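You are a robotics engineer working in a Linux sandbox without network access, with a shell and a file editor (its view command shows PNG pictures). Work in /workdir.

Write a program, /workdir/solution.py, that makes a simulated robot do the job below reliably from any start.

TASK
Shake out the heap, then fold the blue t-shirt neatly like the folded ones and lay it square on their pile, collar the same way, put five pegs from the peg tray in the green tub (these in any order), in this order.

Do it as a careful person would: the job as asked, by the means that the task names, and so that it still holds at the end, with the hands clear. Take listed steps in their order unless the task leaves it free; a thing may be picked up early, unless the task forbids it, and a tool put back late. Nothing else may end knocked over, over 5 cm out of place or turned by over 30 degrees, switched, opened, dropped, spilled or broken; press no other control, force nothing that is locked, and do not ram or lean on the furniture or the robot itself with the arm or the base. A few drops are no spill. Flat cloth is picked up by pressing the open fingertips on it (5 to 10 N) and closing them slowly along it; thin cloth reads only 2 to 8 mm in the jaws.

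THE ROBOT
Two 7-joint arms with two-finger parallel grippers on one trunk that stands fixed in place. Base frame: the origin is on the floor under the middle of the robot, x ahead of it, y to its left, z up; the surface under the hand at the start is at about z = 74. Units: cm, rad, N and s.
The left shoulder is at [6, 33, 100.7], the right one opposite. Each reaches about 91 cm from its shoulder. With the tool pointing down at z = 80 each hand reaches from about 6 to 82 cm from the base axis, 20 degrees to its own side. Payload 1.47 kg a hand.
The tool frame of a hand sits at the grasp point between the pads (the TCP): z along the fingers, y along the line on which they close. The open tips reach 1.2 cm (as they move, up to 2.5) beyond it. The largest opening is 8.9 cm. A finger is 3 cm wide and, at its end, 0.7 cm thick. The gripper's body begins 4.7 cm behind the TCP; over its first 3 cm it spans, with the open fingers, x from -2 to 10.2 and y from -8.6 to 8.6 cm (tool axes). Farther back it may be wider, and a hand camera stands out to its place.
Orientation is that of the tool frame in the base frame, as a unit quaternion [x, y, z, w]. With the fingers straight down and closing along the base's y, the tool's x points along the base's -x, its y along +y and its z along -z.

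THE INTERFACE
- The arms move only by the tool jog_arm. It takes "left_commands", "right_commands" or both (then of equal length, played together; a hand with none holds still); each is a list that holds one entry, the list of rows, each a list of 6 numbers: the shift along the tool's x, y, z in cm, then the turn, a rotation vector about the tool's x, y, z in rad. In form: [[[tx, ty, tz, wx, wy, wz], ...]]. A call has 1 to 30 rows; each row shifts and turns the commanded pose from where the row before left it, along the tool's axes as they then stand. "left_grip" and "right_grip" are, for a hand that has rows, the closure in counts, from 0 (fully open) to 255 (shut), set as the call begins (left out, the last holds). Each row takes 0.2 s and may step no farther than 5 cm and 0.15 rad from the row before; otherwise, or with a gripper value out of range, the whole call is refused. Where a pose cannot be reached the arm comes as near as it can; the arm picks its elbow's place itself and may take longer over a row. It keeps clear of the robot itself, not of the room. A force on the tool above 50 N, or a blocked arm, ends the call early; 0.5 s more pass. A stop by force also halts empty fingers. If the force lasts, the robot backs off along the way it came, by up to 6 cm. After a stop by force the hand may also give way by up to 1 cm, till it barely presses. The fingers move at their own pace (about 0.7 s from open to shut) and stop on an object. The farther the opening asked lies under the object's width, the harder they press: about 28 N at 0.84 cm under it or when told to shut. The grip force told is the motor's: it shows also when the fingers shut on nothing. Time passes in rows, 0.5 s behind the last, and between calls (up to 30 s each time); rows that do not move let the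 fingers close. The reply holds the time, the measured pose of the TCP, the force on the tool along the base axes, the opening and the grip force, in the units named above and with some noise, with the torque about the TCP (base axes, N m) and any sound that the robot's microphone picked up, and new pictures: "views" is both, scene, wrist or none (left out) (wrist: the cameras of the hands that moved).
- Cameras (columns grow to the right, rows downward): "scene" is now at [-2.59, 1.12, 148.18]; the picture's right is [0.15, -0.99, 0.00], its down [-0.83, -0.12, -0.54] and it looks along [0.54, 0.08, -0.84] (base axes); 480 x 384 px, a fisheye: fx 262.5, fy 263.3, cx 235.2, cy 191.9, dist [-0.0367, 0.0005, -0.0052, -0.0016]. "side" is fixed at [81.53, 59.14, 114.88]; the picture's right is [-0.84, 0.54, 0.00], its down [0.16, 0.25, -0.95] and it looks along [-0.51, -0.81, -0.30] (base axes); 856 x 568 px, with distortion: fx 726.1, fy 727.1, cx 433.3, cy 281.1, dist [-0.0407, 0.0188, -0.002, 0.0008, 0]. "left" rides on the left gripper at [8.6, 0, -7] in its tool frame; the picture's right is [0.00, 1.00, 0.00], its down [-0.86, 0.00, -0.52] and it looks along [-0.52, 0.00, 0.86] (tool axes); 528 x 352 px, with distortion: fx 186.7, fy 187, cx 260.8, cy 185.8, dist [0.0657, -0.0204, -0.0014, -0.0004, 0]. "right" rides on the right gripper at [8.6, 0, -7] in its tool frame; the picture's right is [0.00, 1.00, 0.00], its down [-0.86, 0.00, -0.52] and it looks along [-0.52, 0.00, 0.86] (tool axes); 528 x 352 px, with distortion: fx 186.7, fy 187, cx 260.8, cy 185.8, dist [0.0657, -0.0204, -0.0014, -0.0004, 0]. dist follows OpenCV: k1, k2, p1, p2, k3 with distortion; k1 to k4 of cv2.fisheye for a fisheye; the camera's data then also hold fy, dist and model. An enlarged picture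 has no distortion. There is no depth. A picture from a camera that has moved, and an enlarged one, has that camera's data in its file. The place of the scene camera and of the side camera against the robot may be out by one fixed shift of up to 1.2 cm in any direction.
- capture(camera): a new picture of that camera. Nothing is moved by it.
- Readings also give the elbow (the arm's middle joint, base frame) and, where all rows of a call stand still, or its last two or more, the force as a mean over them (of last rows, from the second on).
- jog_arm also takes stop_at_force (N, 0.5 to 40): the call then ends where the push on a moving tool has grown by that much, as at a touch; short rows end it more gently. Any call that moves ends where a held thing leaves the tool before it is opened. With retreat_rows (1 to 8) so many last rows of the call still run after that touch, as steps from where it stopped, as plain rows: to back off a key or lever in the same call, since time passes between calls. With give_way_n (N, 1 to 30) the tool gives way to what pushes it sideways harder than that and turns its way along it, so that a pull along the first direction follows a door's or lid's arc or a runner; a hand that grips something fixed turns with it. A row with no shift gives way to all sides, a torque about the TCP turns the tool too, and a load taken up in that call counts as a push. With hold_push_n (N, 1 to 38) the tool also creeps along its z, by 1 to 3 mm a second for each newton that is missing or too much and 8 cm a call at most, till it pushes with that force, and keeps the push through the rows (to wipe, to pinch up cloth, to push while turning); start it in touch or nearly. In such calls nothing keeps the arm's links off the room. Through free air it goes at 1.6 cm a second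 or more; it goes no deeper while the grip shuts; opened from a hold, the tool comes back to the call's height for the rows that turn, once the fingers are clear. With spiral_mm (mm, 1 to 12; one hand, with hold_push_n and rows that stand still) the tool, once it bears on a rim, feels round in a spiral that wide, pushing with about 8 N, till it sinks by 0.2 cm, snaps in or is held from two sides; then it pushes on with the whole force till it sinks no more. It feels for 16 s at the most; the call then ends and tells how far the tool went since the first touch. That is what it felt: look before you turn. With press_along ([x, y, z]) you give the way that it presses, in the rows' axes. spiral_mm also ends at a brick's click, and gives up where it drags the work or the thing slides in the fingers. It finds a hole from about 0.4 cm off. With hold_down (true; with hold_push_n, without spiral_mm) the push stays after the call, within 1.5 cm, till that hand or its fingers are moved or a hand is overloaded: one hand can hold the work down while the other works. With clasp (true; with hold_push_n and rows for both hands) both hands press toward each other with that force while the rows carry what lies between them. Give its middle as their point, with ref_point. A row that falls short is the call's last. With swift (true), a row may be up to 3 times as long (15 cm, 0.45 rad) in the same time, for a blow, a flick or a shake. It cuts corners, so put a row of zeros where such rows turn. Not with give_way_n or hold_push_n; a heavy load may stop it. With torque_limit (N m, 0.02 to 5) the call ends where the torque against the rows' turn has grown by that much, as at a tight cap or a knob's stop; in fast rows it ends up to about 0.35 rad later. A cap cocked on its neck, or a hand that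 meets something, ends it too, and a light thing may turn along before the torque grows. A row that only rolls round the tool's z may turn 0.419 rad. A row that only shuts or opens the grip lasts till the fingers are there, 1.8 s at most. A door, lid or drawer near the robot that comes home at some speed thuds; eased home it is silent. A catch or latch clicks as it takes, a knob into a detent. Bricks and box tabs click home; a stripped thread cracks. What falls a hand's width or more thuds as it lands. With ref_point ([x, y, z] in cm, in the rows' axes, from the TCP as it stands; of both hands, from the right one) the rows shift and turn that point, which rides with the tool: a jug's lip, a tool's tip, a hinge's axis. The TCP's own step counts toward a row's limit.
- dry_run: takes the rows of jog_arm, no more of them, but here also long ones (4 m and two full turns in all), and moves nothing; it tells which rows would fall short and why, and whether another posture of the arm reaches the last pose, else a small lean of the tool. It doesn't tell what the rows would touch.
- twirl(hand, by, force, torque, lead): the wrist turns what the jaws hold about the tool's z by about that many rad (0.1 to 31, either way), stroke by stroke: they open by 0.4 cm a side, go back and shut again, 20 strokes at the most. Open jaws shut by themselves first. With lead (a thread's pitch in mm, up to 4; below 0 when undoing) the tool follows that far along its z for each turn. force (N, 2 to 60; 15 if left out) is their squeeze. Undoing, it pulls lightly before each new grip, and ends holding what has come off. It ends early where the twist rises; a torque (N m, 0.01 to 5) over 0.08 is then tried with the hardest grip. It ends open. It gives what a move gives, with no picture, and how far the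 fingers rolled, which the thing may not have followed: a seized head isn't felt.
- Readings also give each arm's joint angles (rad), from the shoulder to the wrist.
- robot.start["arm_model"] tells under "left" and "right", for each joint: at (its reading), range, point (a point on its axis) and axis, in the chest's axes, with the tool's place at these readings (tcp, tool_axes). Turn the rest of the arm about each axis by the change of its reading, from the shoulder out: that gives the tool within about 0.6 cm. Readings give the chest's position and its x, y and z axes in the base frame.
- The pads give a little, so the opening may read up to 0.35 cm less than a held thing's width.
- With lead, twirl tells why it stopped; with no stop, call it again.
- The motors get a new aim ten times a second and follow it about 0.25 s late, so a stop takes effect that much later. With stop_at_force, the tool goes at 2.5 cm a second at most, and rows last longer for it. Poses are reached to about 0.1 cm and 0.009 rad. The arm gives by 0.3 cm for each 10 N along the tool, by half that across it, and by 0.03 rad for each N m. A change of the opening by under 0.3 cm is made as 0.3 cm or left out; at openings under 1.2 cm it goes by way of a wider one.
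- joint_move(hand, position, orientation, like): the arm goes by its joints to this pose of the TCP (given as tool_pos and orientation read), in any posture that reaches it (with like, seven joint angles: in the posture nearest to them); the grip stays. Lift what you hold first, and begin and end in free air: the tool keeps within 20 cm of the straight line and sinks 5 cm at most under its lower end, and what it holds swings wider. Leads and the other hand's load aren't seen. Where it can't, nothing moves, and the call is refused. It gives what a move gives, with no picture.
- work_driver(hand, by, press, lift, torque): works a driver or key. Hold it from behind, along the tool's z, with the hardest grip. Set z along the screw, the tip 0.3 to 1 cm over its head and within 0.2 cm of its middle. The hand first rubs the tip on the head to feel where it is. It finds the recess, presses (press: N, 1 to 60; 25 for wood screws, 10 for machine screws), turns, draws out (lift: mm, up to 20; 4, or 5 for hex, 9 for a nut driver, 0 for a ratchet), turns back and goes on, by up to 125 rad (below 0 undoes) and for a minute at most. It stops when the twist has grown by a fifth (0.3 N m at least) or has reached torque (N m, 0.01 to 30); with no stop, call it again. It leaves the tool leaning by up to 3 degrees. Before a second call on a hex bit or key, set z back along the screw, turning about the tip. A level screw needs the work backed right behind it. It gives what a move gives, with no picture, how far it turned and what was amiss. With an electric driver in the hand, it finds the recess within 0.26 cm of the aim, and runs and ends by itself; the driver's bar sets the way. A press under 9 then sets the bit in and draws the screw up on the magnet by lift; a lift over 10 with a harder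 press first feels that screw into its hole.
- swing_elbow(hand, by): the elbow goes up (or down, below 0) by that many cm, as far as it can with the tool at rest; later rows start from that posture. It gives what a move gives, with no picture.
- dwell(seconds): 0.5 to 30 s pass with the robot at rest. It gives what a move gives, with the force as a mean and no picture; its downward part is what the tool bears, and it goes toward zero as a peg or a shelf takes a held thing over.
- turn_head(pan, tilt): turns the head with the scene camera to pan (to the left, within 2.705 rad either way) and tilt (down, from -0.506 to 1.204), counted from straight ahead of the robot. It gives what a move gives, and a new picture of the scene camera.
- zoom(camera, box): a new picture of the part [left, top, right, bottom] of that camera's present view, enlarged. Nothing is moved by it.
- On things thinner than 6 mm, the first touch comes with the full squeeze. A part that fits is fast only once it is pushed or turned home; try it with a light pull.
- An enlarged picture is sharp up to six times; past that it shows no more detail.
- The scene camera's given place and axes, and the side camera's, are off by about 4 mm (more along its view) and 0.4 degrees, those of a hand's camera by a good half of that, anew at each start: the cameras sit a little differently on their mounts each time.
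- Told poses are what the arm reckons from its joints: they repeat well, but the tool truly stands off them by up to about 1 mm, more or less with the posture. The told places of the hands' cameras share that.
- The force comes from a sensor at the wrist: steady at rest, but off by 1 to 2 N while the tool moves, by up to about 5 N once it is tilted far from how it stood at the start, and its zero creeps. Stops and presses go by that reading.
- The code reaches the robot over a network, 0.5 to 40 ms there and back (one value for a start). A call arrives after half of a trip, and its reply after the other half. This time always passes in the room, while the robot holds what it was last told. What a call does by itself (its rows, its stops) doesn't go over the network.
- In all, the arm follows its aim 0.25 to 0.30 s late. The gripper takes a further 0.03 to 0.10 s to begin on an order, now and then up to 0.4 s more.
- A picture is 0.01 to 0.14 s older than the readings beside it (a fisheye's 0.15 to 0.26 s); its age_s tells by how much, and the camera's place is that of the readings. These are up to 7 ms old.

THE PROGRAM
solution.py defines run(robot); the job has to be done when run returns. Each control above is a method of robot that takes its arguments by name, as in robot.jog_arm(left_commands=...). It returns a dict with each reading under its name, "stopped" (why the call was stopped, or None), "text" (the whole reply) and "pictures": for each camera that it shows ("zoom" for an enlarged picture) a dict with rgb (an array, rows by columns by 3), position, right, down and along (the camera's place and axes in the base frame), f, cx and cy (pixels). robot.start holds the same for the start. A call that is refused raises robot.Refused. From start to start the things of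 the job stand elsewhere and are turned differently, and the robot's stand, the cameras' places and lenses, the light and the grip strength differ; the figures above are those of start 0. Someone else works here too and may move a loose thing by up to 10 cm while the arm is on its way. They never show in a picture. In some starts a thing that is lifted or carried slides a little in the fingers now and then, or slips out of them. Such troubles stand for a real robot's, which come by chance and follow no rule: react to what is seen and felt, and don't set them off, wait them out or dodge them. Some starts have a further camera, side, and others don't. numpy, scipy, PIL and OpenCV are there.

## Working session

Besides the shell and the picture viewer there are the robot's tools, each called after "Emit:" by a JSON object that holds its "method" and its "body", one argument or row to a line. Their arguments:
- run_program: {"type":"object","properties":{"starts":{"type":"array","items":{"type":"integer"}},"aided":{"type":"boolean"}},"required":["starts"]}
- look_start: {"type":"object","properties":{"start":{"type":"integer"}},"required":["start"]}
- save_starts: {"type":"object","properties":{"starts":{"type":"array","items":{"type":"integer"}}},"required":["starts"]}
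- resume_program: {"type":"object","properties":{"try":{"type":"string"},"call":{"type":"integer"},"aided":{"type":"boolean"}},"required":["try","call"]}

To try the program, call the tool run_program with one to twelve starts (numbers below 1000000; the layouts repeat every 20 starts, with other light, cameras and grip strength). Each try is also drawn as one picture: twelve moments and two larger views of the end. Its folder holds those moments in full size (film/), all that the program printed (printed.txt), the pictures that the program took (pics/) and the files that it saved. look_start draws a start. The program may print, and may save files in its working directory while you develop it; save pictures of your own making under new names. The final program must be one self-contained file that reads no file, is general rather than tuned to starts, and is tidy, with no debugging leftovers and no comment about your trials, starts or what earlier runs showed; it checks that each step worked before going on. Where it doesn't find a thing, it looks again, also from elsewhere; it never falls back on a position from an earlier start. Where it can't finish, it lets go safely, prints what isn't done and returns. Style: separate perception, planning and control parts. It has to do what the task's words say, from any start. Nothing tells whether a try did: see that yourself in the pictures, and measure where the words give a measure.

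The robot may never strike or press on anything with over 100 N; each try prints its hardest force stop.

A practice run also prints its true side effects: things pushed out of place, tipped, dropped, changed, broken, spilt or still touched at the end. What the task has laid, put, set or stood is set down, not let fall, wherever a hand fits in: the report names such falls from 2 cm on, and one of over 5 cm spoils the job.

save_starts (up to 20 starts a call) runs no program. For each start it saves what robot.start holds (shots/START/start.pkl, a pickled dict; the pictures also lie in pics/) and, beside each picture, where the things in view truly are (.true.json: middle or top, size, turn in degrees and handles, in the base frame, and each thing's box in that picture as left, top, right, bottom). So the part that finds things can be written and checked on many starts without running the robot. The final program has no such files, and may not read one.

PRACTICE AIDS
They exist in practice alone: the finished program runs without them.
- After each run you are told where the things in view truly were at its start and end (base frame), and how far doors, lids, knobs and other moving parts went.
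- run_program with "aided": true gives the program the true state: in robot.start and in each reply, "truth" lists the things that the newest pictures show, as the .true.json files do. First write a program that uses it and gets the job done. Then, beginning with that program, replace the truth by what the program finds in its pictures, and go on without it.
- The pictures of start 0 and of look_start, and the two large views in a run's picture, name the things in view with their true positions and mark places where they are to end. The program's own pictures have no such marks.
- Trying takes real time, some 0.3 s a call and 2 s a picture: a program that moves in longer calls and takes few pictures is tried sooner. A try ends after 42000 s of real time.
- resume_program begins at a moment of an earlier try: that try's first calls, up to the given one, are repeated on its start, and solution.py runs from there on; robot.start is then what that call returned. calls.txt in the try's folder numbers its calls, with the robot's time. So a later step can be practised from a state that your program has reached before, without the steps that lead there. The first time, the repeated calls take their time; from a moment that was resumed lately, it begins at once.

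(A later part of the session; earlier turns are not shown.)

View /workdir/tmp/a.png

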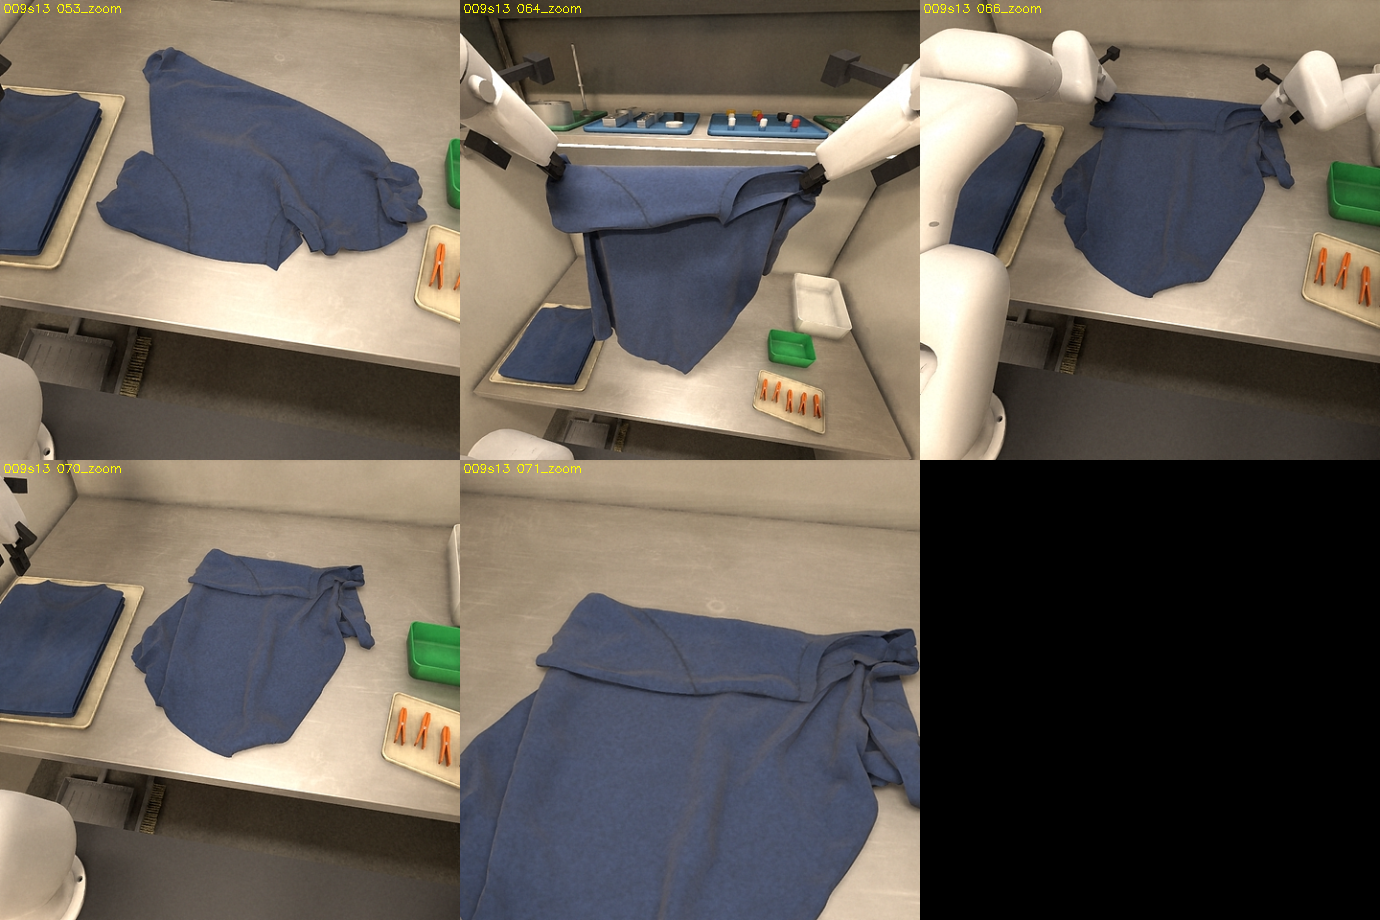

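```bash
cd /workdir; ls; ls dev runs; cat dev/lib1.py
```

```text
__pycache__
dev
pics
runs
shots
solution.py
start0
tmp
dev:
base0.py
cam.py
camc.py
e2.py
e2lib.py
e3.py
e4.py
e5.py
e6.py
kin.py
lib1.py
mk.sh
mont.py
outl.py

runs:
002_start1
003_start0
004_start0
005_start0
005_start13
005_start17
005_start5
006_start13
007_start13
008_start13
009_start13
import numpy as np, cv2, time, json
from scipy.spatial.transform import Rotation as Rot
np.set_printoptions(precision=1, suppress=True, linewidth=160)
TABLE=74.0
SIDE={'left':1,'right':-1}
OTHER={'left':'right','right':'left'}
def Rz(a): return Rot.from_euler('z',a).as_matrix()
def Ry(a): return Rot.from_euler('y',a).as_matrix()
def Rx(a): return Rot.from_euler('x',a).as_matrix()
RD=np.array([[1.,0,0],[0,-1,0],[0,0,-1]])
def tool(yaw=0.0, lean=0.0):
    "camera toward azimuth yaw; fingers lean out toward that azimuth"
    return Rz(yaw)@Ry(-lean)@RD
def lean(az,a): return Rz(az)@Ry(-a)@Rz(-az)
def radial(h,p): return np.arctan2(p[1]-33*SIDE[h],p[0]-6)
def V(*a): return np.array(a,float)
T0=time.time()
_LOG=open('log.txt','w')
import builtins
def print(*a): builtins.print(*a,file=_LOG,flush=True)
class Arms:
    def __init__(s, robot):
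        s.r = robot; s.last = robot.start; s.n=0
    def call(s,name,**kw):
        r=getattr(s.r,name)(**kw); s.n+=1
        if 'left_tool_pos' in r: s.last=r
        if r.get('stopped') and 'stop_at_force' not in kw: print('   STOPPED',name,r['stopped'])
        s.reply=r
        return r
    def log(s,tag):
        r=s.last
        print(f"[{s.n} {r['clock']}s {time.time()-T0:.0f}] {tag} L",V(*r['left_tool_pos']),r['left_opening'],V(*r['left_force']),'R',V(*r['right_tool_pos']),r['right_opening'],V(*r['right_force']))
        t=s.truth()
        if t: print('      hem',t['own_corners'][:2],'slv',t['own_corners'][2:],'neck',t['neck'],'open',t['lies_open'],'top',t['top_z'])
    def truth(s):
        for t in getattr(s,'reply',s.last).get('truth',[]):
            if t['name']=='blue t-shirt': return t
    def pose(s, h):
        return np.array(s.last[h+'_tool_pos'], float), Rot.from_quat(s.last[h+'_orientation']).as_matrix()
    def rows(s, h, path):
        p, R = s.pose(h); out = []
        for q, Q in path:
            out.append(list(map(float, np.r_[R.T @ (q-p), Rot.from_matrix(R.T @ Q).as_rotvec()])))
            p, R = q, Q
        return out
    def plan(s, way, step=4.5, turn=0.135):
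        hands={h for w in way for h in w if h in SIDE}
        cur={h:s.pose(h) for h in hands}; paths={h:[] for h in hands}
        for w in way:
            tg={}
            n=w.get('rows',1)
            for h in hands:
                p,R=cur[h]; q,Q=w.get(h,cur[h]); q=p if q is None else np.array(q,float); Q=R if Q is None else Q
                v=Rot.from_matrix(R.T@Q).as_rotvec(); tg[h]=(q,Q,v)
                n=max(n,int(np.ceil(np.linalg.norm(q-p)/w.get('step',step))),int(np.ceil(np.linalg.norm(v)/turn)))
            for h in hands:
                p,R=cur[h]; q,Q,v=tg[h]
                paths[h]+=[(p+(q-p)*(i+1)/n,R@Rot.from_rotvec(v*(i+1)/n).as_matrix()) for i in range(n)]
                cur[h]=(q,Q)
        return paths
    def go(s, *way, step=4.5, turn=0.135, grip=None, views=None, **kw):
        paths=s.plan(way,step,turn); n=len(next(iter(paths.values())))
        for i in range(0,n,30):
            a={h+'_commands':[s.rows(h,paths[h][i:i+30])] for h in paths}
            for h,g in (grip or {}).items(): a[h+'_grip']=int(g)
            if views and i+30>=n: a['views']=views
            r=s.call('jog_arm',**a,**kw)
            if r['stopped']: break
        for h in paths:
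            e=np.linalg.norm(s.pose(h)[0]-paths[h][-1][0])
            if e>1 and 'stop_at_force' not in kw and 'hold_push_n' not in kw: print('   SHORT',h,e,paths[h][-1][0],s.pose(h)[0],s.last[h+'_joint angles'],[l for l in s.last['text'].split('\n') if not l.startswith(('left_','right_','chest','clock','head'))])
        return s.last
    def grip(s,rows=1,**g):
        return s.call('jog_arm',**{h+'_commands':[[[0]*6]*rows] for h in g},**{h+'_grip':int(v) for h,v in g.items()})
    def jmove(s,h,p,R,like=None):
        kw={} if like is None else {'like':[float(x) for x in like]}
        return s.call('joint_move',hand=h,position=[float(x) for x in p],orientation=[float(x) for x in Rot.from_matrix(R).as_quat()],**kw)
    def head(s,pan,tilt): return Cam(s.call('turn_head',pan=pan,tilt=tilt)['pictures']['scene'])
    def cap(s,c='scene'): return Cam(s.call('capture',camera=c)['pictures'][c])
    def zoom_on(s,cam,P,name='scene'):
        uv=cam.project(np.array(P,float)); lo,hi=uv.min(0),uv.max(0); h,w=cam.rgb.shape[:2]
        box=[int(max(0,lo[0])),int(max(0,lo[1])),int(min(w,hi[0])),int(min(h,hi[1]))]
        return Cam(s.call('zoom',camera=name,box=box)['pictures']['zoom'])
    def pinch(s,push=7,z=TABLE,opening=0,**tg):
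        "tg: hand=(xy,R)"
        above={h:(V(*xy,z+9),R) for h,(xy,R) in tg.items()}
        low={h:(V(*xy,z+2.6),R) for h,(xy,R) in tg.items()}
        s.go(above,low,grip={h:opening for h in tg}); s.log('low')
        s.call('jog_arm',**{h+'_commands':[[[0]*6]*4] for h in tg},hold_push_n=push); s.log('pressed')
        s.call('jog_arm',**{h+'_commands':[[[0]*6]*6] for h in tg},**{h+'_grip':255 for h in tg},hold_push_n=push,views='wrist'); s.log('shut')
def blue(rgb):
    f=cv2.GaussianBlur(rgb.astype(np.float32),(0,0),0.8)
    lum=f.mean(2); ch=(f[...,2]-f[...,0])/(f[...,2]+f[...,0]+12)
    ref=np.median(ch[lum>80]) if (lum>80).sum()>50 else 0
    return (ch-min(ref,0.08)>0.17)
def biggest(m,seed=None):
    n,lab,st,cen=cv2.connectedComponentsWithStats(m.astype(np.uint8))
    if n<2: return m&False
    return lab==1+np.argmax(st[1:,4])
```

```bash
cd /workdir; cat dev/camc.py dev/kin.py dev/e2lib.py dev/outl.py; cat dev/mk.sh dev/mont.py
```

```text
class Cam:
    def __init__(s, d):
        s.p=np.array(d['position'],float); s.R=np.array([d['right'],d['down'],d['along']],float)
        s.f=d['f']; s.fy=d.get('fy',d['f']); s.cx=d['cx']; s.cy=d['cy']; s.dist=np.array(d.get('dist',[0]*5),float); s.model=d.get('model','radial'); s.rgb=d.get('rgb')
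    def project(s,P):
        P=np.asarray(P,float); c=(P-s.p)@s.R.T
        k=s.dist
        if s.model=='fisheye':
            r=np.hypot(c[...,0],c[...,1])+1e-9; th=np.arctan2(r,c[...,2]); t2=th*th
            d=th*(1+t2*(k[0]+t2*(k[1]+t2*(k[2]+t2*k[3]))))/r
            x,y=c[...,0]*d,c[...,1]*d
        else:
            z=np.maximum(c[...,2],1e-3); x,y=c[...,0]/z,c[...,1]/z; r2=np.minimum(x*x+y*y,3.5)
            g=1+r2*(k[0]+r2*(k[1]+r2*k[4]))
            x,y=x*g+2*k[2]*x*y+k[3]*(r2+2*x*x), y*g+k[2]*(r2+2*y*y)+2*k[3]*x*y
        return np.stack([x*s.f+s.cx,y*s.fy+s.cy],-1)
    def ray(s,uv):
        uv=np.asarray(uv,float); sh=uv.shape[:-1]; K=np.array([[s.f,0,s.cx],[0,s.fy,s.cy],[0,0,1]])
        pts=uv.reshape(-1,1,2)
        if s.model=='fisheye': n=cv2.fisheye.undistortPoints(pts,K,s.dist[:4])
        else: n=cv2.undistortPoints(pts,K,s.dist)
        n=n.reshape(-1,2); d=np.c_[n,np.ones(len(n))]@s.R
        return (d/np.linalg.norm(d,axis=1,keepdims=True)).reshape(*sh,3)
    def on_z(s,uv,z):
        d=s.ray(uv); return s.p+d*((z-s.p[2])/d[...,2])[...,None]
import numpy as np
from scipy.spatial.transform import Rotation as Rot
def axrot(a,t):
    K=np.array([[0,-a[2],a[1]],[a[2],0,-a[0]],[-a[1],a[0],0]]); return np.eye(3)+np.sin(t)*K+(1-np.cos(t))*K@K
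class Kin:
    def __init__(s,start,h):
        m=start['arm_model'][h]; c=np.array(start['chest position'])
        s.q0=np.array(m['at']); s.rng=np.array(m['range']); s.pt=np.array(m['point'])+c
        s.ax=np.array(m['axis']); s.ax/=np.linalg.norm(s.ax,axis=1,keepdims=True)
        s.tcp=np.array(m['tcp'])+c; s.R0=Rot.from_matrix(np.array(m['tool_axes']).T).as_matrix()
    def fk(s,q):
        R=np.eye(3); t=np.zeros(3); P=[];A=[]
        for i in range(7):
            P.append(R@s.pt[i]+t); A.append(R@s.ax[i])
            Ri=axrot(s.ax[i],q[i]-s.q0[i]); t=R@(s.pt[i]-Ri@s.pt[i])+t; R=R@Ri
        return R@s.tcp+t,R@s.R0,np.array(P),np.array(A)
    def ik(s,p,Q,q,n=60):
        q=np.array(q,float)
        for it in range(n):
            x,R,P,A=s.fk(q); e=np.r_[(p-x)/30,Rot.from_matrix(Q@R.T).as_rotvec()]
            if np.linalg.norm(e)<1e-3: break
            J=np.vstack([np.cross(A,x-P).T/30,A.T]); free=np.ones(7)
            for k in range(2):
                Jf=J*free; dq=Jf.T@np.linalg.solve(Jf@Jf.T+0.003*np.eye(6),e)
                hit=((q+dq<s.rng[:,0])|(q+dq>s.rng[:,1]))
                if not hit.any(): break
                free[hit]=0
            q=np.clip(q+dq*min(1,0.3/np.abs(dq).max()),s.rng[:,0],s.rng[:,1])
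        return q,np.linalg.norm(e)*30
def table_pts(cam,y0,y1,z=74.8):
    m=blue(cam.rgb); v,u=np.nonzero(m); P=cam.on_z(np.c_[u,v].astype(float),z)
    ok=(P[:,1]>y0)&(P[:,1]<y1)&(P[:,0]<110)&(P[:,0]>10); m2=np.zeros_like(m); m2[v[ok],u[ok]]=True
    m2=biggest(m2); v,u=np.nonzero(m2); return cam.on_z(np.c_[u,v].astype(float),z)
def hang_low(A,h):
    cam=A.cap(); p,_=A.pose(h); m=blue(cam.rgb); v,u=np.nonzero(m); d=cam.ray(np.c_[u,v].astype(float))
    P=cam.p+d*((p[0]-cam.p[0])/d[:,0])[:,None]
    ok=(np.abs(P[:,1]-p[1])<20)&(P[:,2]<p[2]); m2=np.zeros_like(m); m2[v[ok],u[ok]]=True; m2=biggest(m2)
    P=P[m2[v,u]]; return P[np.argmin(P[:,2])]
def up_tool(h,z,p):
    az=np.arctan2(p[1]-33*SIDE[h],p[0]-6); return tool(az,np.clip((z-105)/45,0,1)*1.6+np.clip((z-155)/20,0,1)*0.4)
def shake(A,h,amp=7,n=2):
    p,R=A.pose(h); way=[]
    for i in range(n): way+=[{h:(p-V(0,0,amp),R)},{h:(p,R)}]
    A.go(*way,step=14,swift=True)
def plan_view(cam,z,box,res=0.2):
    x0,x1,y0,y1=box
    X,Y=np.meshgrid(np.arange(x1,x0,-res),np.arange(y1,y0,-res),indexing='ij')
    uv=cam.project(np.stack([X,Y,np.full_like(X,z)],-1)).astype(np.float32)
    return cv2.remap(cam.rgb,uv[...,0],uv[...,1],cv2.INTER_LINEAR)
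def resample(P,step,closed=True):
    if closed: P=np.vstack([P,P[:1]])
    s=np.r_[0,np.cumsum(np.linalg.norm(np.diff(P,axis=0),axis=1))]; t=np.arange(0,s[-1],step)
    return np.c_[np.interp(t,s,P[:,0]),np.interp(t,s,P[:,1])]
def outline(cam,y0,y1,z=74.6,res=0.2):
    from scipy.ndimage import gaussian_filter1d
    box=(12,108,y0,y1); m=biggest(blue(plan_view(cam,z,box,res)))
    c=max(cv2.findContours(m.astype(np.uint8),cv2.RETR_EXTERNAL,cv2.CHAIN_APPROX_NONE)[0],key=len)[:,0].astype(float)
    P=np.c_[box[1]-c[:,1]*res,box[3]-c[:,0]*res]; P=gaussian_filter1d(P,1.5,axis=0,mode='wrap')
    if np.sum(P[:,0]*np.roll(P[:,1],-1)-P[:,1]*np.roll(P[:,0],-1))<0: P=P[::-1]
    return resample(P,0.5)
def find_neck(P,arm=9.0):
    best=[]
    for sl in (0.4,0.6):
        t=np.linspace(-7,7,29); arc=np.c_[-1.7*(1-(t/7)**2),t]
        T=resample(np.vstack([[-arm*np.sin(sl),-7-arm*np.cos(sl)],arc,[-arm*np.sin(sl),7+arm*np.cos(sl)]]),0.5,False)
        Tz=T[:,0]+1j*T[:,1]; m=Tz.mean(); Tz=Tz-m; n=len(T); Z=P[:,0]+1j*P[:,1]
        W=Z[(np.arange(len(Z))[:,None]+np.arange(n))%len(Z)]; c=W.mean(1); W=W-c[:,None]
        a=W@Tz.conj(); a/=np.abs(a); e=np.sqrt((np.abs(W-a[:,None]*Tz)**2).mean(1)); i=np.argmin(e)
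        best.append((e[i],(i+n//2)%len(Z),c[i]-a[i]*m,a[i]))
    return min(best,key=lambda b:b[0])
def edge_pt(P,i,inset):
    n=len(P); t=P[(i+4)%n]-P[(i-4)%n]; t/=np.linalg.norm(t)
    return P[i%n]+inset*V(-t[1],t[0]),t
#!/bin/bash
# usage: mk.sh files... -> solution.py
cd /workdir; cat "$@" > solution.py; python3 -m py_compile solution.py && echo built; date
import sys,cv2,numpy as np,glob
# mont.py cols cellw files...
cols=int(sys.argv[1]); w=int(sys.argv[2]); fs=sys.argv[3:]
ims=[]
for f in fs:
    im=cv2.imread(f)
    if im is None: continue
    im=cv2.resize(im,(w,int(im.shape[0]*w/im.shape[1])),interpolation=cv2.INTER_AREA)
    p=f.split('/'); cv2.putText(im,(p[-3].replace('_start','s')+' ' if len(p)>2 else '')+p[-1][:-4],(3,12),0,0.4,(0,255,255),1); ims.append(im)
rows=[]
for i in range(0,len(ims),cols):
    g=ims[i:i+cols]; h=max(x.shape[0] for x in g); R=np.zeros((h,w*cols,3),np.uint8)
    for j,x in enumerate(g): R[:x.shape[0],j*w:j*w+w]=x
    rows.append(R)
cv2.imwrite('/workdir/tmp/a.png',np.vstack(rows))
```

```bash
cd /workdir; cat dev/e2.py dev/e3.py dev/e4.py dev/e5.py dev/e6.py
```

```text
def table_pts(cam,y0,y1,z=74.8):
    m=blue(cam.rgb); v,u=np.nonzero(m); P=cam.on_z(np.c_[u,v].astype(float),z)
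    ok=(P[:,1]>y0)&(P[:,1]<y1)&(P[:,0]<110)&(P[:,0]>10); m2=np.zeros_like(m); m2[v[ok],u[ok]]=True
    m2=biggest(m2); v,u=np.nonzero(m2); return cam.on_z(np.c_[u,v].astype(float),z)
def hang_low(A,h):
    cam=A.cap(); p,_=A.pose(h); m=blue(cam.rgb); v,u=np.nonzero(m); d=cam.ray(np.c_[u,v].astype(float))
    P=cam.p+d*((p[0]-cam.p[0])/d[:,0])[:,None]
    ok=(np.abs(P[:,1]-p[1])<20)&(P[:,2]<p[2]); m2=np.zeros_like(m); m2[v[ok],u[ok]]=True; m2=biggest(m2)
    P=P[m2[v,u]]; return P[np.argmin(P[:,2])]
def up_tool(h,z,p):
    az=np.arctan2(p[1]-33*SIDE[h],p[0]-6); return tool(az,np.clip((z-105)/45,0,1)*1.6+np.clip((z-155)/20,0,1)*0.4)
def shake(A,h,amp=7,n=2):
    p,R=A.pose(h); way=[]
    for i in range(n): way+=[{h:(p-V(0,0,amp),R)},{h:(p,R)}]
    A.go(*way,step=14,swift=True)
def run(robot):
    A=Arms(robot)
    for h in SIDE:
        K=Kin(robot.start,h); p=V(42,42 if h=='left' else -28,108); q,e=K.ik(p,tool(0),[0,-0.2,0,1.8,0,1.5,0])
        if h=='left':
            p0,R0=A.pose(h); A.go({h:(V(45,30,108),R0)})
        A.jmove(h,p,tool(0),q); print(h,q,e,A.last[h+'_joint angles'],A.last[h+'_elbow']); A.log('park')
    cam=A.head(0.15,0.8); yc=A.truth()['centre'][1]
    z=A.zoom_on(cam,[[30,yc+30,74],[30,yc-30,74],[85,yc,74]])
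    P=table_pts(z,yc-22,yc+22); c=P.mean(0); P=P[P[:,0]<c[0]+2]; d=np.linalg.norm(P-c,axis=1); tip=P[np.argmax(d)]; u=(tip-c)/d.max()
    g=tip-2.5*u; yaw=np.arctan2(u[1],u[0]); yaw=(yaw+np.pi/2)%np.pi-np.pi/2; print('tip',tip,u,yaw)
    A.go({'left':(V(g[0],g[1],100),tool(yaw))})
    A.pinch(left=(g[:2],tool(yaw)))
    h='left'
    for k in range(2):
        s=SIDE[h]; o=OTHER[h]; xy=V(46,yc-s*8)
        p,R=A.pose(h)
        A.go({h:(p+V(0,0,12),R)},{h:(V(*xy,125),up_tool(h,125,xy))},{h:(V(*xy,150),up_tool(h,150,xy))},{h:(V(*xy,172),up_tool(h,172,xy))}) if k==0 else None
        A.log('lifted'); print(A.last[h+'_joint angles'],A.last[h+'_elbow'])
        A.cap(); shake(A,h,9,3); A.log('shaken')
        low=hang_low(A,h); p,R=A.pose(h); L=p[2]-low[2]; print('low',low,L); A.log('hang')
        try: A.cap('side')
        except robot.Refused: pass
        z0=TABLE+L+1; e=xy+V(0,s*22)
        A.go({h:(V(*xy,min(z0,172)),up_tool(h,min(z0,172),xy))},{h:(V(*e,z0-24),up_tool(h,z0-24,e)),'step':3})
        z=A.zoom_on(cam,[[28,yc+30,74],[28,yc-30,74],[75,yc,74]]); A.log('laid')
        P=table_pts(z,yc-26,yc+26); P=P[P[:,0]<62]; tip=P[np.argmin(s*P[:,1])]; near=P[np.linalg.norm(P-tip,axis=1)<4.5]; g=near.mean(0); print('tip',tip,g)
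        Rg=tool(s*np.pi/2*0.0)
        A.go({o:(V(g[0],g[1]-s*4,95),Rg)})
        A.pinch(**{o:(g[:2]-V(0,s*1.5),Rg)})
        po,_=A.pose(o); e1=V(46,yc+s*22); e2=V(46,yc-s*18)
        A.go({o:(po+V(0,0,10),Rg)},{h:(V(*e1,135),up_tool(h,135,e1)),o:(V(*e2,135),up_tool(o,135,e2))},views='both'); A.log('both')
        if k==0:
            A.grip(**{h:0}); A.log('released'); xy=V(46,yc+s*8); pk=V(42,42,108)
            A.go({h:(V(42,45,125),tool(0,0.5)),o:(V(*e2,150),up_tool(o,150,e2))},{h:(pk,tool(0)),o:(V(*xy,172),up_tool(o,172,xy))})
        h=o
    e1=V(46,yc+30); e2=V(46,yc-30)
    A.go({'left':(V(*e1,140),up_tool('left',140,e1)),'right':(V(*e2,140),up_tool('right',140,e2))},views='both'); A.log('apart')
def run(robot):
    A=Arms(robot); yc=10
    cam=A.cap()
    A.zoom_on(cam,[[46,45,145],[46,-25,145],[46,10,92]])
    A.go({'left':(V(64,38,118),tool(0,0.7)),'right':(V(64,-18,118),tool(0,0.7))},{'left':(V(36,38,86),tool(0,0.3)),'right':(V(36,-18,86),tool(0,0.3))}); A.log('laid')
    z=A.zoom_on(cam,[[25,yc+38,74],[25,yc-38,74],[90,yc,74]])
    A.go({'left':(V(36,30,80),tool(0,0.2))}); A.grip(left=0)
    t=A.truth(); g=V(*t['own_corners'][2][:2]); c=V(*t['centre'][:2]); u=(c-g)/np.linalg.norm(c-g); g=g+1.5*u
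    A.go({'left':(V(36,30,92),tool(0))},{'left':(V(*g,90),tool(0,0.2))},views='both'); A.log('above')
    A.pinch(left=(g,tool(0,0.2)))
    A.go({'left':(V(*g,90),tool(0,0.2))},{'left':(V(46,yc+24,142),tool(-0.2,1.3)),'right':(V(46,yc-24,142),tool(0.2,1.3))}); A.log('up')
    for w in (28,30,31.5):
        A.go({'left':(V(46,yc+w,142),None),'right':(V(46,yc-w,142),None)}); A.log('apart')
        if abs(A.last['left_force'][1])>2.5: break
    w=w-0.5
    A.zoom_on(cam,[[46,45,145],[46,-25,145],[46,10,78]])
    try: A.cap('side')
    except robot.Refused: pass
    def both(x,z,l,**k): return dict({'left':(V(x,yc+w,z),tool(0,l)),'right':(V(x,yc-w,z),tool(0,l))},**k)
    A.go(both(34,138,1.1),both(32,126,0.7),both(76,86,0.7),both(78,80,0.7)); A.log('laid')
    z=A.zoom_on(cam,[[25,yc+38,74],[25,yc-38,74],[90,yc,74]])
    A.grip(left=0,right=0)
    A.go(both(78,92,0.7),{'left':(V(45,45,105),tool(0)),'right':(V(42,-30,105),tool(0))}); A.log('free')
    z=A.zoom_on(cam,[[25,yc+38,74],[25,yc-38,74],[90,yc,74]])
def run(robot):
    A=Arms(robot); yc=10
    cam=A.cap(); t=A.truth()
    gl=V(34.3+1.3,26.8-1.5); gr=V(42.9+1.5,-19.9+2.3)
    A.go({'left':(V(*gl,90),tool(-1.4)),'right':(V(*gr,90),tool(0.15))},grip={'left':140,'right':140},views='wrist'); A.log('above')
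    A.pinch(opening=140,left=(gl,tool(-1.4)),right=(gr,tool(0.15)))
    A.go({'left':(V(*gl,84),None),'right':(V(*gr,84),None)},views='both'); A.log('lift')
    w=21
    def both(x,z,l,**k): return dict({'left':(V(x,yc+w,z),Ry(-l)@tool(-1.57)),'right':(V(x,yc-w,z),tool(0,l))},**k)
    A.go(both(46,110,0.3),both(46,142,1.3)); A.log('up')
    for w in (22,23,24):
        A.go(both(46,142,1.3)); A.log('apart')
        if abs(A.last['left_force'][1])>1.8: break
    A.zoom_on(cam,[[46,45,145],[46,-25,145],[46,10,78]])
    A.go(both(56,146,1.3),both(40,136,1.3),both(56,146,1.3),both(44,142,1.3),step=14,swift=True); A.log('shaken')
    A.zoom_on(cam,[[46,45,145],[46,-25,145],[46,10,78]])
    A.go(both(27,138,1.3),both(83,82,0.7),both(85,79,0.7)); A.log('laid')
    z=A.zoom_on(cam,[[22,yc+38,74],[22,yc-38,74],[90,yc,74]])
    A.grip(left=140,right=140)
    A.go(both(85,90,0.7),{'left':(V(45,48,105),tool(0)),'right':(V(42,-32,105),tool(0))}); A.log('free')
    z=A.zoom_on(cam,[[22,yc+38,74],[22,yc-38,74],[90,yc,74]])
    z=A.zoom_on(cam,[[22,yc+15,74],[22,yc-15,74],[45,yc,74]])
def run(robot):
    A=Arms(robot); yc=10
    cam=A.cap()
    A.go({'left':(V(64,38,118),tool(0,0.7)),'right':(V(64,-18,118),tool(0,0.7))},{'left':(V(36,38,86),tool(0,0.3)),'right':(V(36,-18,86),tool(0,0.3))},
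      {'left':(V(33,31,79),tool(0,0.0)),'right':(V(33,-14,79),tool(0,0.0))}); A.log('laid')
    A.grip(left=100,right=100)
    A.go({'left':(V(33,33,92),tool(0)),'right':(V(33,-16,92),tool(0))},{'left':(V(42,46,100),tool(0)),'right':(V(40,-30,100),tool(0))})
    z=A.zoom_on(cam,[[25,yc+30,74],[25,yc-30,74],[75,yc,74]]); A.log('look')
    P=outline(z,-24,37); e,i,c,a=find_neck(P); print('neck',e,c,np.angle(a))
    gl,tl=edge_pt(P,i+30,1.0); gr,tr=edge_pt(P,i-30,1.0); print(gl,tl,gr,tr)
    Rl=tool(np.arctan2(tl[1],tl[0])); Rr=tool(np.arctan2(-tr[1],-tr[0]))
    A.go({'left':(V(*gl,92),Rl),'right':(V(*gr,92),Rr)},grip={'left':120,'right':120},views='wrist'); A.log('above')
    A.pinch(opening=120,left=(gl,Rl),right=(gr,Rr))
    w=12
    def both(x,z,l,**k): return dict({'left':(V(x,yc+w,z),Ry(-l)@tool(1.57)),'right':(V(x,yc-w,z),Ry(-l)@tool(-1.57))},**k)
    A.go({'left':(V(*gl,86),None),'right':(V(*gr,86),None)},both(48,112,0.3),both(46,146,1.2)); A.log('up')
    for w in (13,14,15):
        A.go(both(46,146,1.2)); A.log('apart')
        if abs(A.last['left_force'][1]-A.last['right_force'][1])>2.5: break
    A.zoom_on(cam,[[46,45,150],[46,-25,150],[46,10,78]])
    A.go(both(54,152,1.2),both(42,142,1.2),both(54,152,1.2),both(44,146,1.2),both(44,146,1.2,rows=3),step=14,swift=True); A.log('shaken')
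    A.zoom_on(cam,[[46,45,150],[46,-25,150],[46,10,78]])
    A.zoom_on(cam,[[46,25,150],[46,-5,150],[46,10,125]])
    A.go(both(24,140,0.8),both(24,137,0.8),both(86,81,0.8),both(88,78,0.8)); A.log('laid')
    print(A.last['left_joint angles'],A.last['right_joint angles'])
    z=A.zoom_on(cam,[[20,yc+38,74],[20,yc-38,74],[98,yc,74]])
    A.grip(left=140,right=140)
    A.go(both(84,88,0.8),{'left':(V(45,48,105),tool(0)),'right':(V(42,-32,105),tool(0))}); A.log('free')
    z=A.zoom_on(cam,[[20,yc+38,74],[20,yc-38,74],[98,yc,74]])
    z=A.zoom_on(cam,[[78,yc+15,74],[78,yc-15,74],[98,yc,74]])
def at(h,x,y,z,l,yaw=0):
    p=V(x,y,z); return (p,lean(radial(h,p),l)@tool(yaw))
def run(robot):
    A=Arms(robot); yc=8
    cam=A.cap()
    A.go({'left':at('left',46,35,122,0.6,-0.3),'right':at('right',22,-17,120,0.2,-0.3)},
         {'left':at('left',78,34,84,0.5,-0.3),'right':at('right',52,-19,82,0.0,-0.3)},
         {'left':at('left',78,33,79,0.5,-0.3),'right':at('right',53,-17,79,0.0,-0.3)}); A.log('laid')
    A.grip(left=100,right=100)
    A.go({'left':at('left',76,35,90,0.5),'right':at('right',53,-19,92,0.0)},{'left':(V(45,48,100),tool(0)),'right':(V(42,-32,100),tool(0))})
    z=A.zoom_on(cam,[[22,yc+32,74],[22,yc-32,74],[85,yc,74]]); A.log('look')
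    P=outline(z,-26,37); e,i,c,a=find_neck(P); print('neck',e,c,np.angle(a))
    gl,tl=edge_pt(P,i-54,1.0); gr,tr=edge_pt(P,i+54,1.0); print(gl,tl,gr,tr)
    wrap=lambda a:(a+np.pi/2)%np.pi-np.pi/2
    yl=wrap(np.arctan2(tl[1],tl[0])); yr=wrap(np.arctan2(tr[1],tr[0])); Rl=tool(yl); Rr=tool(yr)
    A.go({'left':(V(*gl,92),Rl),'right':(V(*gr,92),Rr)},grip={'left':120,'right':120},views='wrist'); A.log('above')
    A.pinch(opening=120,left=(gl,Rl),right=(gr,Rr))
    w=21
    def both(x,z,l,**k): return dict({'left':at('left',x,yc+w,z,l,yl),'right':at('right',x,yc-w,z,l,yr)},**k)
    A.go({'left':(V(*gl,86),None),'right':(V(*gr,86),None)},both(48,112,0.2),both(46,138,0.8)); A.log('up')
    for w in (22.5,23.5,24.5,25.5):
        A.go(both(46,138,0.8)); A.log('apart')
        if abs(A.last['left_force'][1]-A.last['right_force'][1])>2.5: break
    A.go(both(54,144,0.8),both(42,134,0.8),both(54,144,0.8),both(44,138,0.8),both(44,138,0.8,rows=3),step=14,swift=True); A.log('shaken')
    A.zoom_on(cam,[[46,45,145],[46,-25,145],[46,10,78]])
    A.go(both(27,133,0.5),both(78,82,0.5),both(80,78,0.5)); A.log('laid')
    if A.pose('left')[0][2]>82: return
    z=A.zoom_on(cam,[[20,yc+38,74],[20,yc-38,74],[98,yc,74]])
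    A.grip(left=140,right=140); w+=1
    A.go(both(80,88,0.5),{'left':(V(45,48,105),tool(0)),'right':(V(42,-32,105),tool(0))}); A.log('free')
    z=A.zoom_on(cam,[[20,yc+38,74],[20,yc-38,74],[98,yc,74]])
    z=A.zoom_on(cam,[[60,yc+25,74],[60,yc-25,74],[90,yc,74]])
```

```bash
cd /workdir; ls runs/006_start13/pics runs/007_start13/pics runs/008_start13/pics runs/009_start13/pics; cat runs/006_start13/log.txt; cat shots/0/pics/000_scene.true.json | head -c 3000
```

```text
runs/006_start13/pics:
046_left.json
046_left.png
046_right.json
046_right.png
046_scene.json
046_scene.png
047_scene.json
047_scene.png
048_zoom.json
048_zoom.png
050_zoom.json
050_zoom.png
054_left.json
054_left.png
054_scene.json
054_scene.png
057_left.json
057_left.png
063_zoom.json
063_zoom.png
064_side.json
064_side.png
066_zoom.json
066_zoom.png
070_zoom.json
070_zoom.png

runs/007_start13/pics:
073_zoom.json
073_zoom.png
074_scene.json
074_scene.png
075_left.json
075_left.png
075_right.json
075_right.png
078_left.json
078_left.png
078_right.json
078_right.png
080_left.json
080_left.png
080_right.json
080_right.png
080_scene.json
080_scene.png
085_zoom.json
085_zoom.png
087_zoom.json
087_zoom.png
090_zoom.json
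090_zoom.png
093_zoom.json
093_zoom.png
094_zoom.json
094_zoom.png

runs/008_start13/pics:
047_left.json
047_left.png
047_right.json
047_right.png
047_scene.json
047_scene.png
048_scene.json
048_scene.png
053_zoom.json
053_zoom.png
054_left.json
054_left.png
054_right.json
054_right.png
058_left.json
058_left.png
058_right.json
058_right.png
064_zoom.json
064_zoom.png
066_zoom.json
066_zoom.png
067_zoom.json
067_zoom.png
070_zoom.json
070_zoom.png
075_zoom.json
075_zoom.png
076_zoom.json
076_zoom.png

runs/009_start13/pics:
047_left.json
047_left.png
047_right.json
047_right.png
047_scene.json
047_scene.png
048_scene.json
048_scene.png
053_zoom.json
053_zoom.png
054_left.json
054_left.png
054_right.json
054_right.png
058_left.json
058_left.png
058_right.json
058_right.png
064_zoom.json
064_zoom.png
066_zoom.json
066_zoom.png
070_zoom.json
070_zoom.png
071_zoom.json
071_zoom.png
[3 84.6s 1053] laid L [36.2 38.1 85.9] 0.61 [ 0.5 -0.2 -0.5] R [ 35.9 -17.7  86. ] 0.4 [-0.1  0.6  0.1]
      hem [[60.8, 8.5, 75.7], [39.1, 41.2, 78.5]] slv [[60.6, 28.8, 74.1], [35.9, -20.1, 78.2]] neck [61.2, -5.2, 74.2] open 0.42 top 87.0
[7 89.8s 1166] above L [59.5 27.6 90.1] 8.88 [-0.3  0.4 -0.4] R [ 35.9 -17.9  86. ] 0.4 [-0.3  0.3  0. ]
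      hem [[61.1, 8.3, 75.6], [41.0, 37.0, 77.5]] slv [[60.5, 28.8, 74.1], [35.9, -20.3, 78.3]] neck [61.3, -5.5, 74.2] open 0.46 top 87.0
[8 91.2s 1196] low L [59.5 27.6 76.6] 8.88 [ 0.4  0.2 -0.4] R [ 35.9 -17.9  86. ] 0.4 [0.  0.3 0. ]
      hem [[61.1, 8.3, 75.6], [41.0, 37.0, 77.5]] slv [[60.5, 28.8, 74.1], [35.9, -20.3, 78.3]] neck [61.3, -5.5, 74.2] open 0.46 top 87.0
[9 92.7s 1230] pressed L [59.9 27.6 75.6] 8.93 [-0.3  0.2  3.1] R [ 35.9 -17.9  86. ] 0.4 [-0.2  0.2 -0.1]
      hem [[61.1, 8.3, 75.6], [41.0, 37.0, 77.5]] slv [[60.4, 28.8, 74.1], [35.9, -20.3, 78.3]] neck [61.4, -5.5, 74.2] open 0.46 top 87.0
[10 96.7s 1327] shut L [59.9 27.5 76.9] 0.83 [ 0.1 -1.   7. ] R [ 35.9 -17.9  86. ] 0.4 [-0.1  0.2 -0.1]
      hem [[62.7, 11.1, 75.5], [40.5, 37.2, 77.5]] slv [[61.8, 27.5, 75.2], [36.5, -20.3, 78.5]] neck [63.6, -2.5, 74.7] open 0.45 top 87.0
[11 100.6s 1409] up L [ 46.1  33.8 141.6] 0.83 [ 0.3 -0.4 -1.1] R [ 46.2 -13.8 142. ] 0.4 [-1.  -0.4  0.4]
      hem [[42.7, 24.4, 126.5], [44.9, 26.1, 90.6]] slv [[48.5, 33.4, 142.5], [51.4, -16.4, 137.2]] neck [57.0, 12.6, 122.2] open 0.19 top 144.6
[12 101.5s 1426] apart L [ 46.  38. 142.] 0.83 [ 0.1 -1.4 -0.7] R [ 46. -18. 142.] 0.4 [-1.   0.4  0.3]
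      hem [[54.6, -16.8, 100.6], [45.0, 25.7, 92.4]] slv [[48.3, 37.5, 142.9], [51.7, -19.6, 136.8]] neck [51.1, 13.2, 124.7] open 0.13 top 145.0
[13 102.3s 1441] apart L [ 46.1  39.8 141.9] 0.83 [ 0.3 -4.5 -0.7] R [ 46.  -19.8 141.9] 0.45 [-1.1  3.5  0. ]
      hem [[46.4, -18.7, 100.8], [46.0, 26.1, 93.9]] slv [[48.4, 39.3, 142.8], [52.1, -20.1, 136.7]] neck [51.7, 13.3, 126.8] open 0.13 top 144.9
[16 107.5s 1558] laid L [77.9 39.8 80.2] 0.83 [ 0.7 -4.6  0.4] R [ 77.8 -19.3  80. ] 0.45 [-0.4  4.   0.4]
      hem [[42.8, -19.8, 74.2], [34.4, 26.8, 74.5]] slv [[80.4, 39.9, 79.6], [79.1, -21.3, 74.1]] neck [76.1, 14.8, 74.6] open 0.68 top 82.1
[19 113.1s 1624] free L [ 44.9  45.1 104.8] 8.88 [ 0.1  0.  -0.4] R [ 42.  -30.  105.1] 8.88 [-0.3  0.3  0. ]
      hem [[42.9, -19.9, 74.2], [34.3, 26.8, 74.5]] slv [[81.7, 41.5, 74.4], [79.4, -21.1, 74.1]] neck [75.7, 15.1, 74.2] open 0.72 top 79.7
{"time_s": 0.0, "things": [{"name": "blue t-shirt", "centre": [56.3, 10.1, 78.4], "corners": [[45.4, 17.3, 75.0], [50.0, 2.6, 80.1], [65.4, 3.0, 74.3], [62.8, 24.7, 74.7]], "top_z": 88.4, "own_corners": [[65.8, 11.0, 74.5], [55.3, 8.3, 74.2], [64.3, 22.8, 75.1], [63.3, 4.2, 74.1]], "lies_open": 0.12, "neck": [45.4, 13.3, 74.5], "box": [198, 128, 262, 187]}, {"name": "peg", "centre": [40.6, -37.0, 75.3], "size": [1.7, 7.2, 1.6], "yaw": -94.0, "tilt": 0, "foot_top_z": [74.5, 76.1], "box": [359, 204, 365, 225]}, {"name": "tub", "top": [56.5, -30.6, 74.4], "size": [13.4, 10.4], "yaw": -90.0}, {"name": "peg", "centre": [40.5, -25.0, 75.3], "size": [1.7, 7.2, 1.6], "yaw": -84.0, "tilt": 0, "foot_top_z": [74.5, 76.1], "box": [326, 201, 335, 223]}, {"name": "peg", "centre": [42.2, -33.0, 75.3], "size": [1.7, 7.2, 1.6], "yaw": -86.0, "tilt": 0, "foot_top_z": [74.5, 76.1], "box": [348, 199, 356,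 221]}, {"name": "peg", "centre": [41.3, -29.0, 75.3], "size": [1.7, 7.2, 1.6], "yaw": -93.0, "tilt": 0, "foot_top_z": [74.5, 76.1], "box": [338, 200, 345, 221]}, {"name": "peg", "centre": [41.4, -41.0, 75.3], "size": [1.7, 7.2, 1.6], "yaw": -87.0, "tilt": 0, "foot_top_z": [74.5, 76.1], "box": [368, 204, 376, 225]}, {"name": "peg tray", "centre": [41.4, -33.0, 74.6], "size": [21.0, 15.0, 1.2], "yaw": -89.0, "tilt": 0, "foot_top_z": [74.0, 75.2], "box": [321, 191, 381, 238]}, {"name": "green tub", "centre": [56.5, -30.6, 77.0], "size": [15.0, 12.0, 6.0], "yaw": -90.0, "tilt": 0, "foot_top_z": [74.0, 80.0], "box": [324, 152, 367, 191]}]}
```

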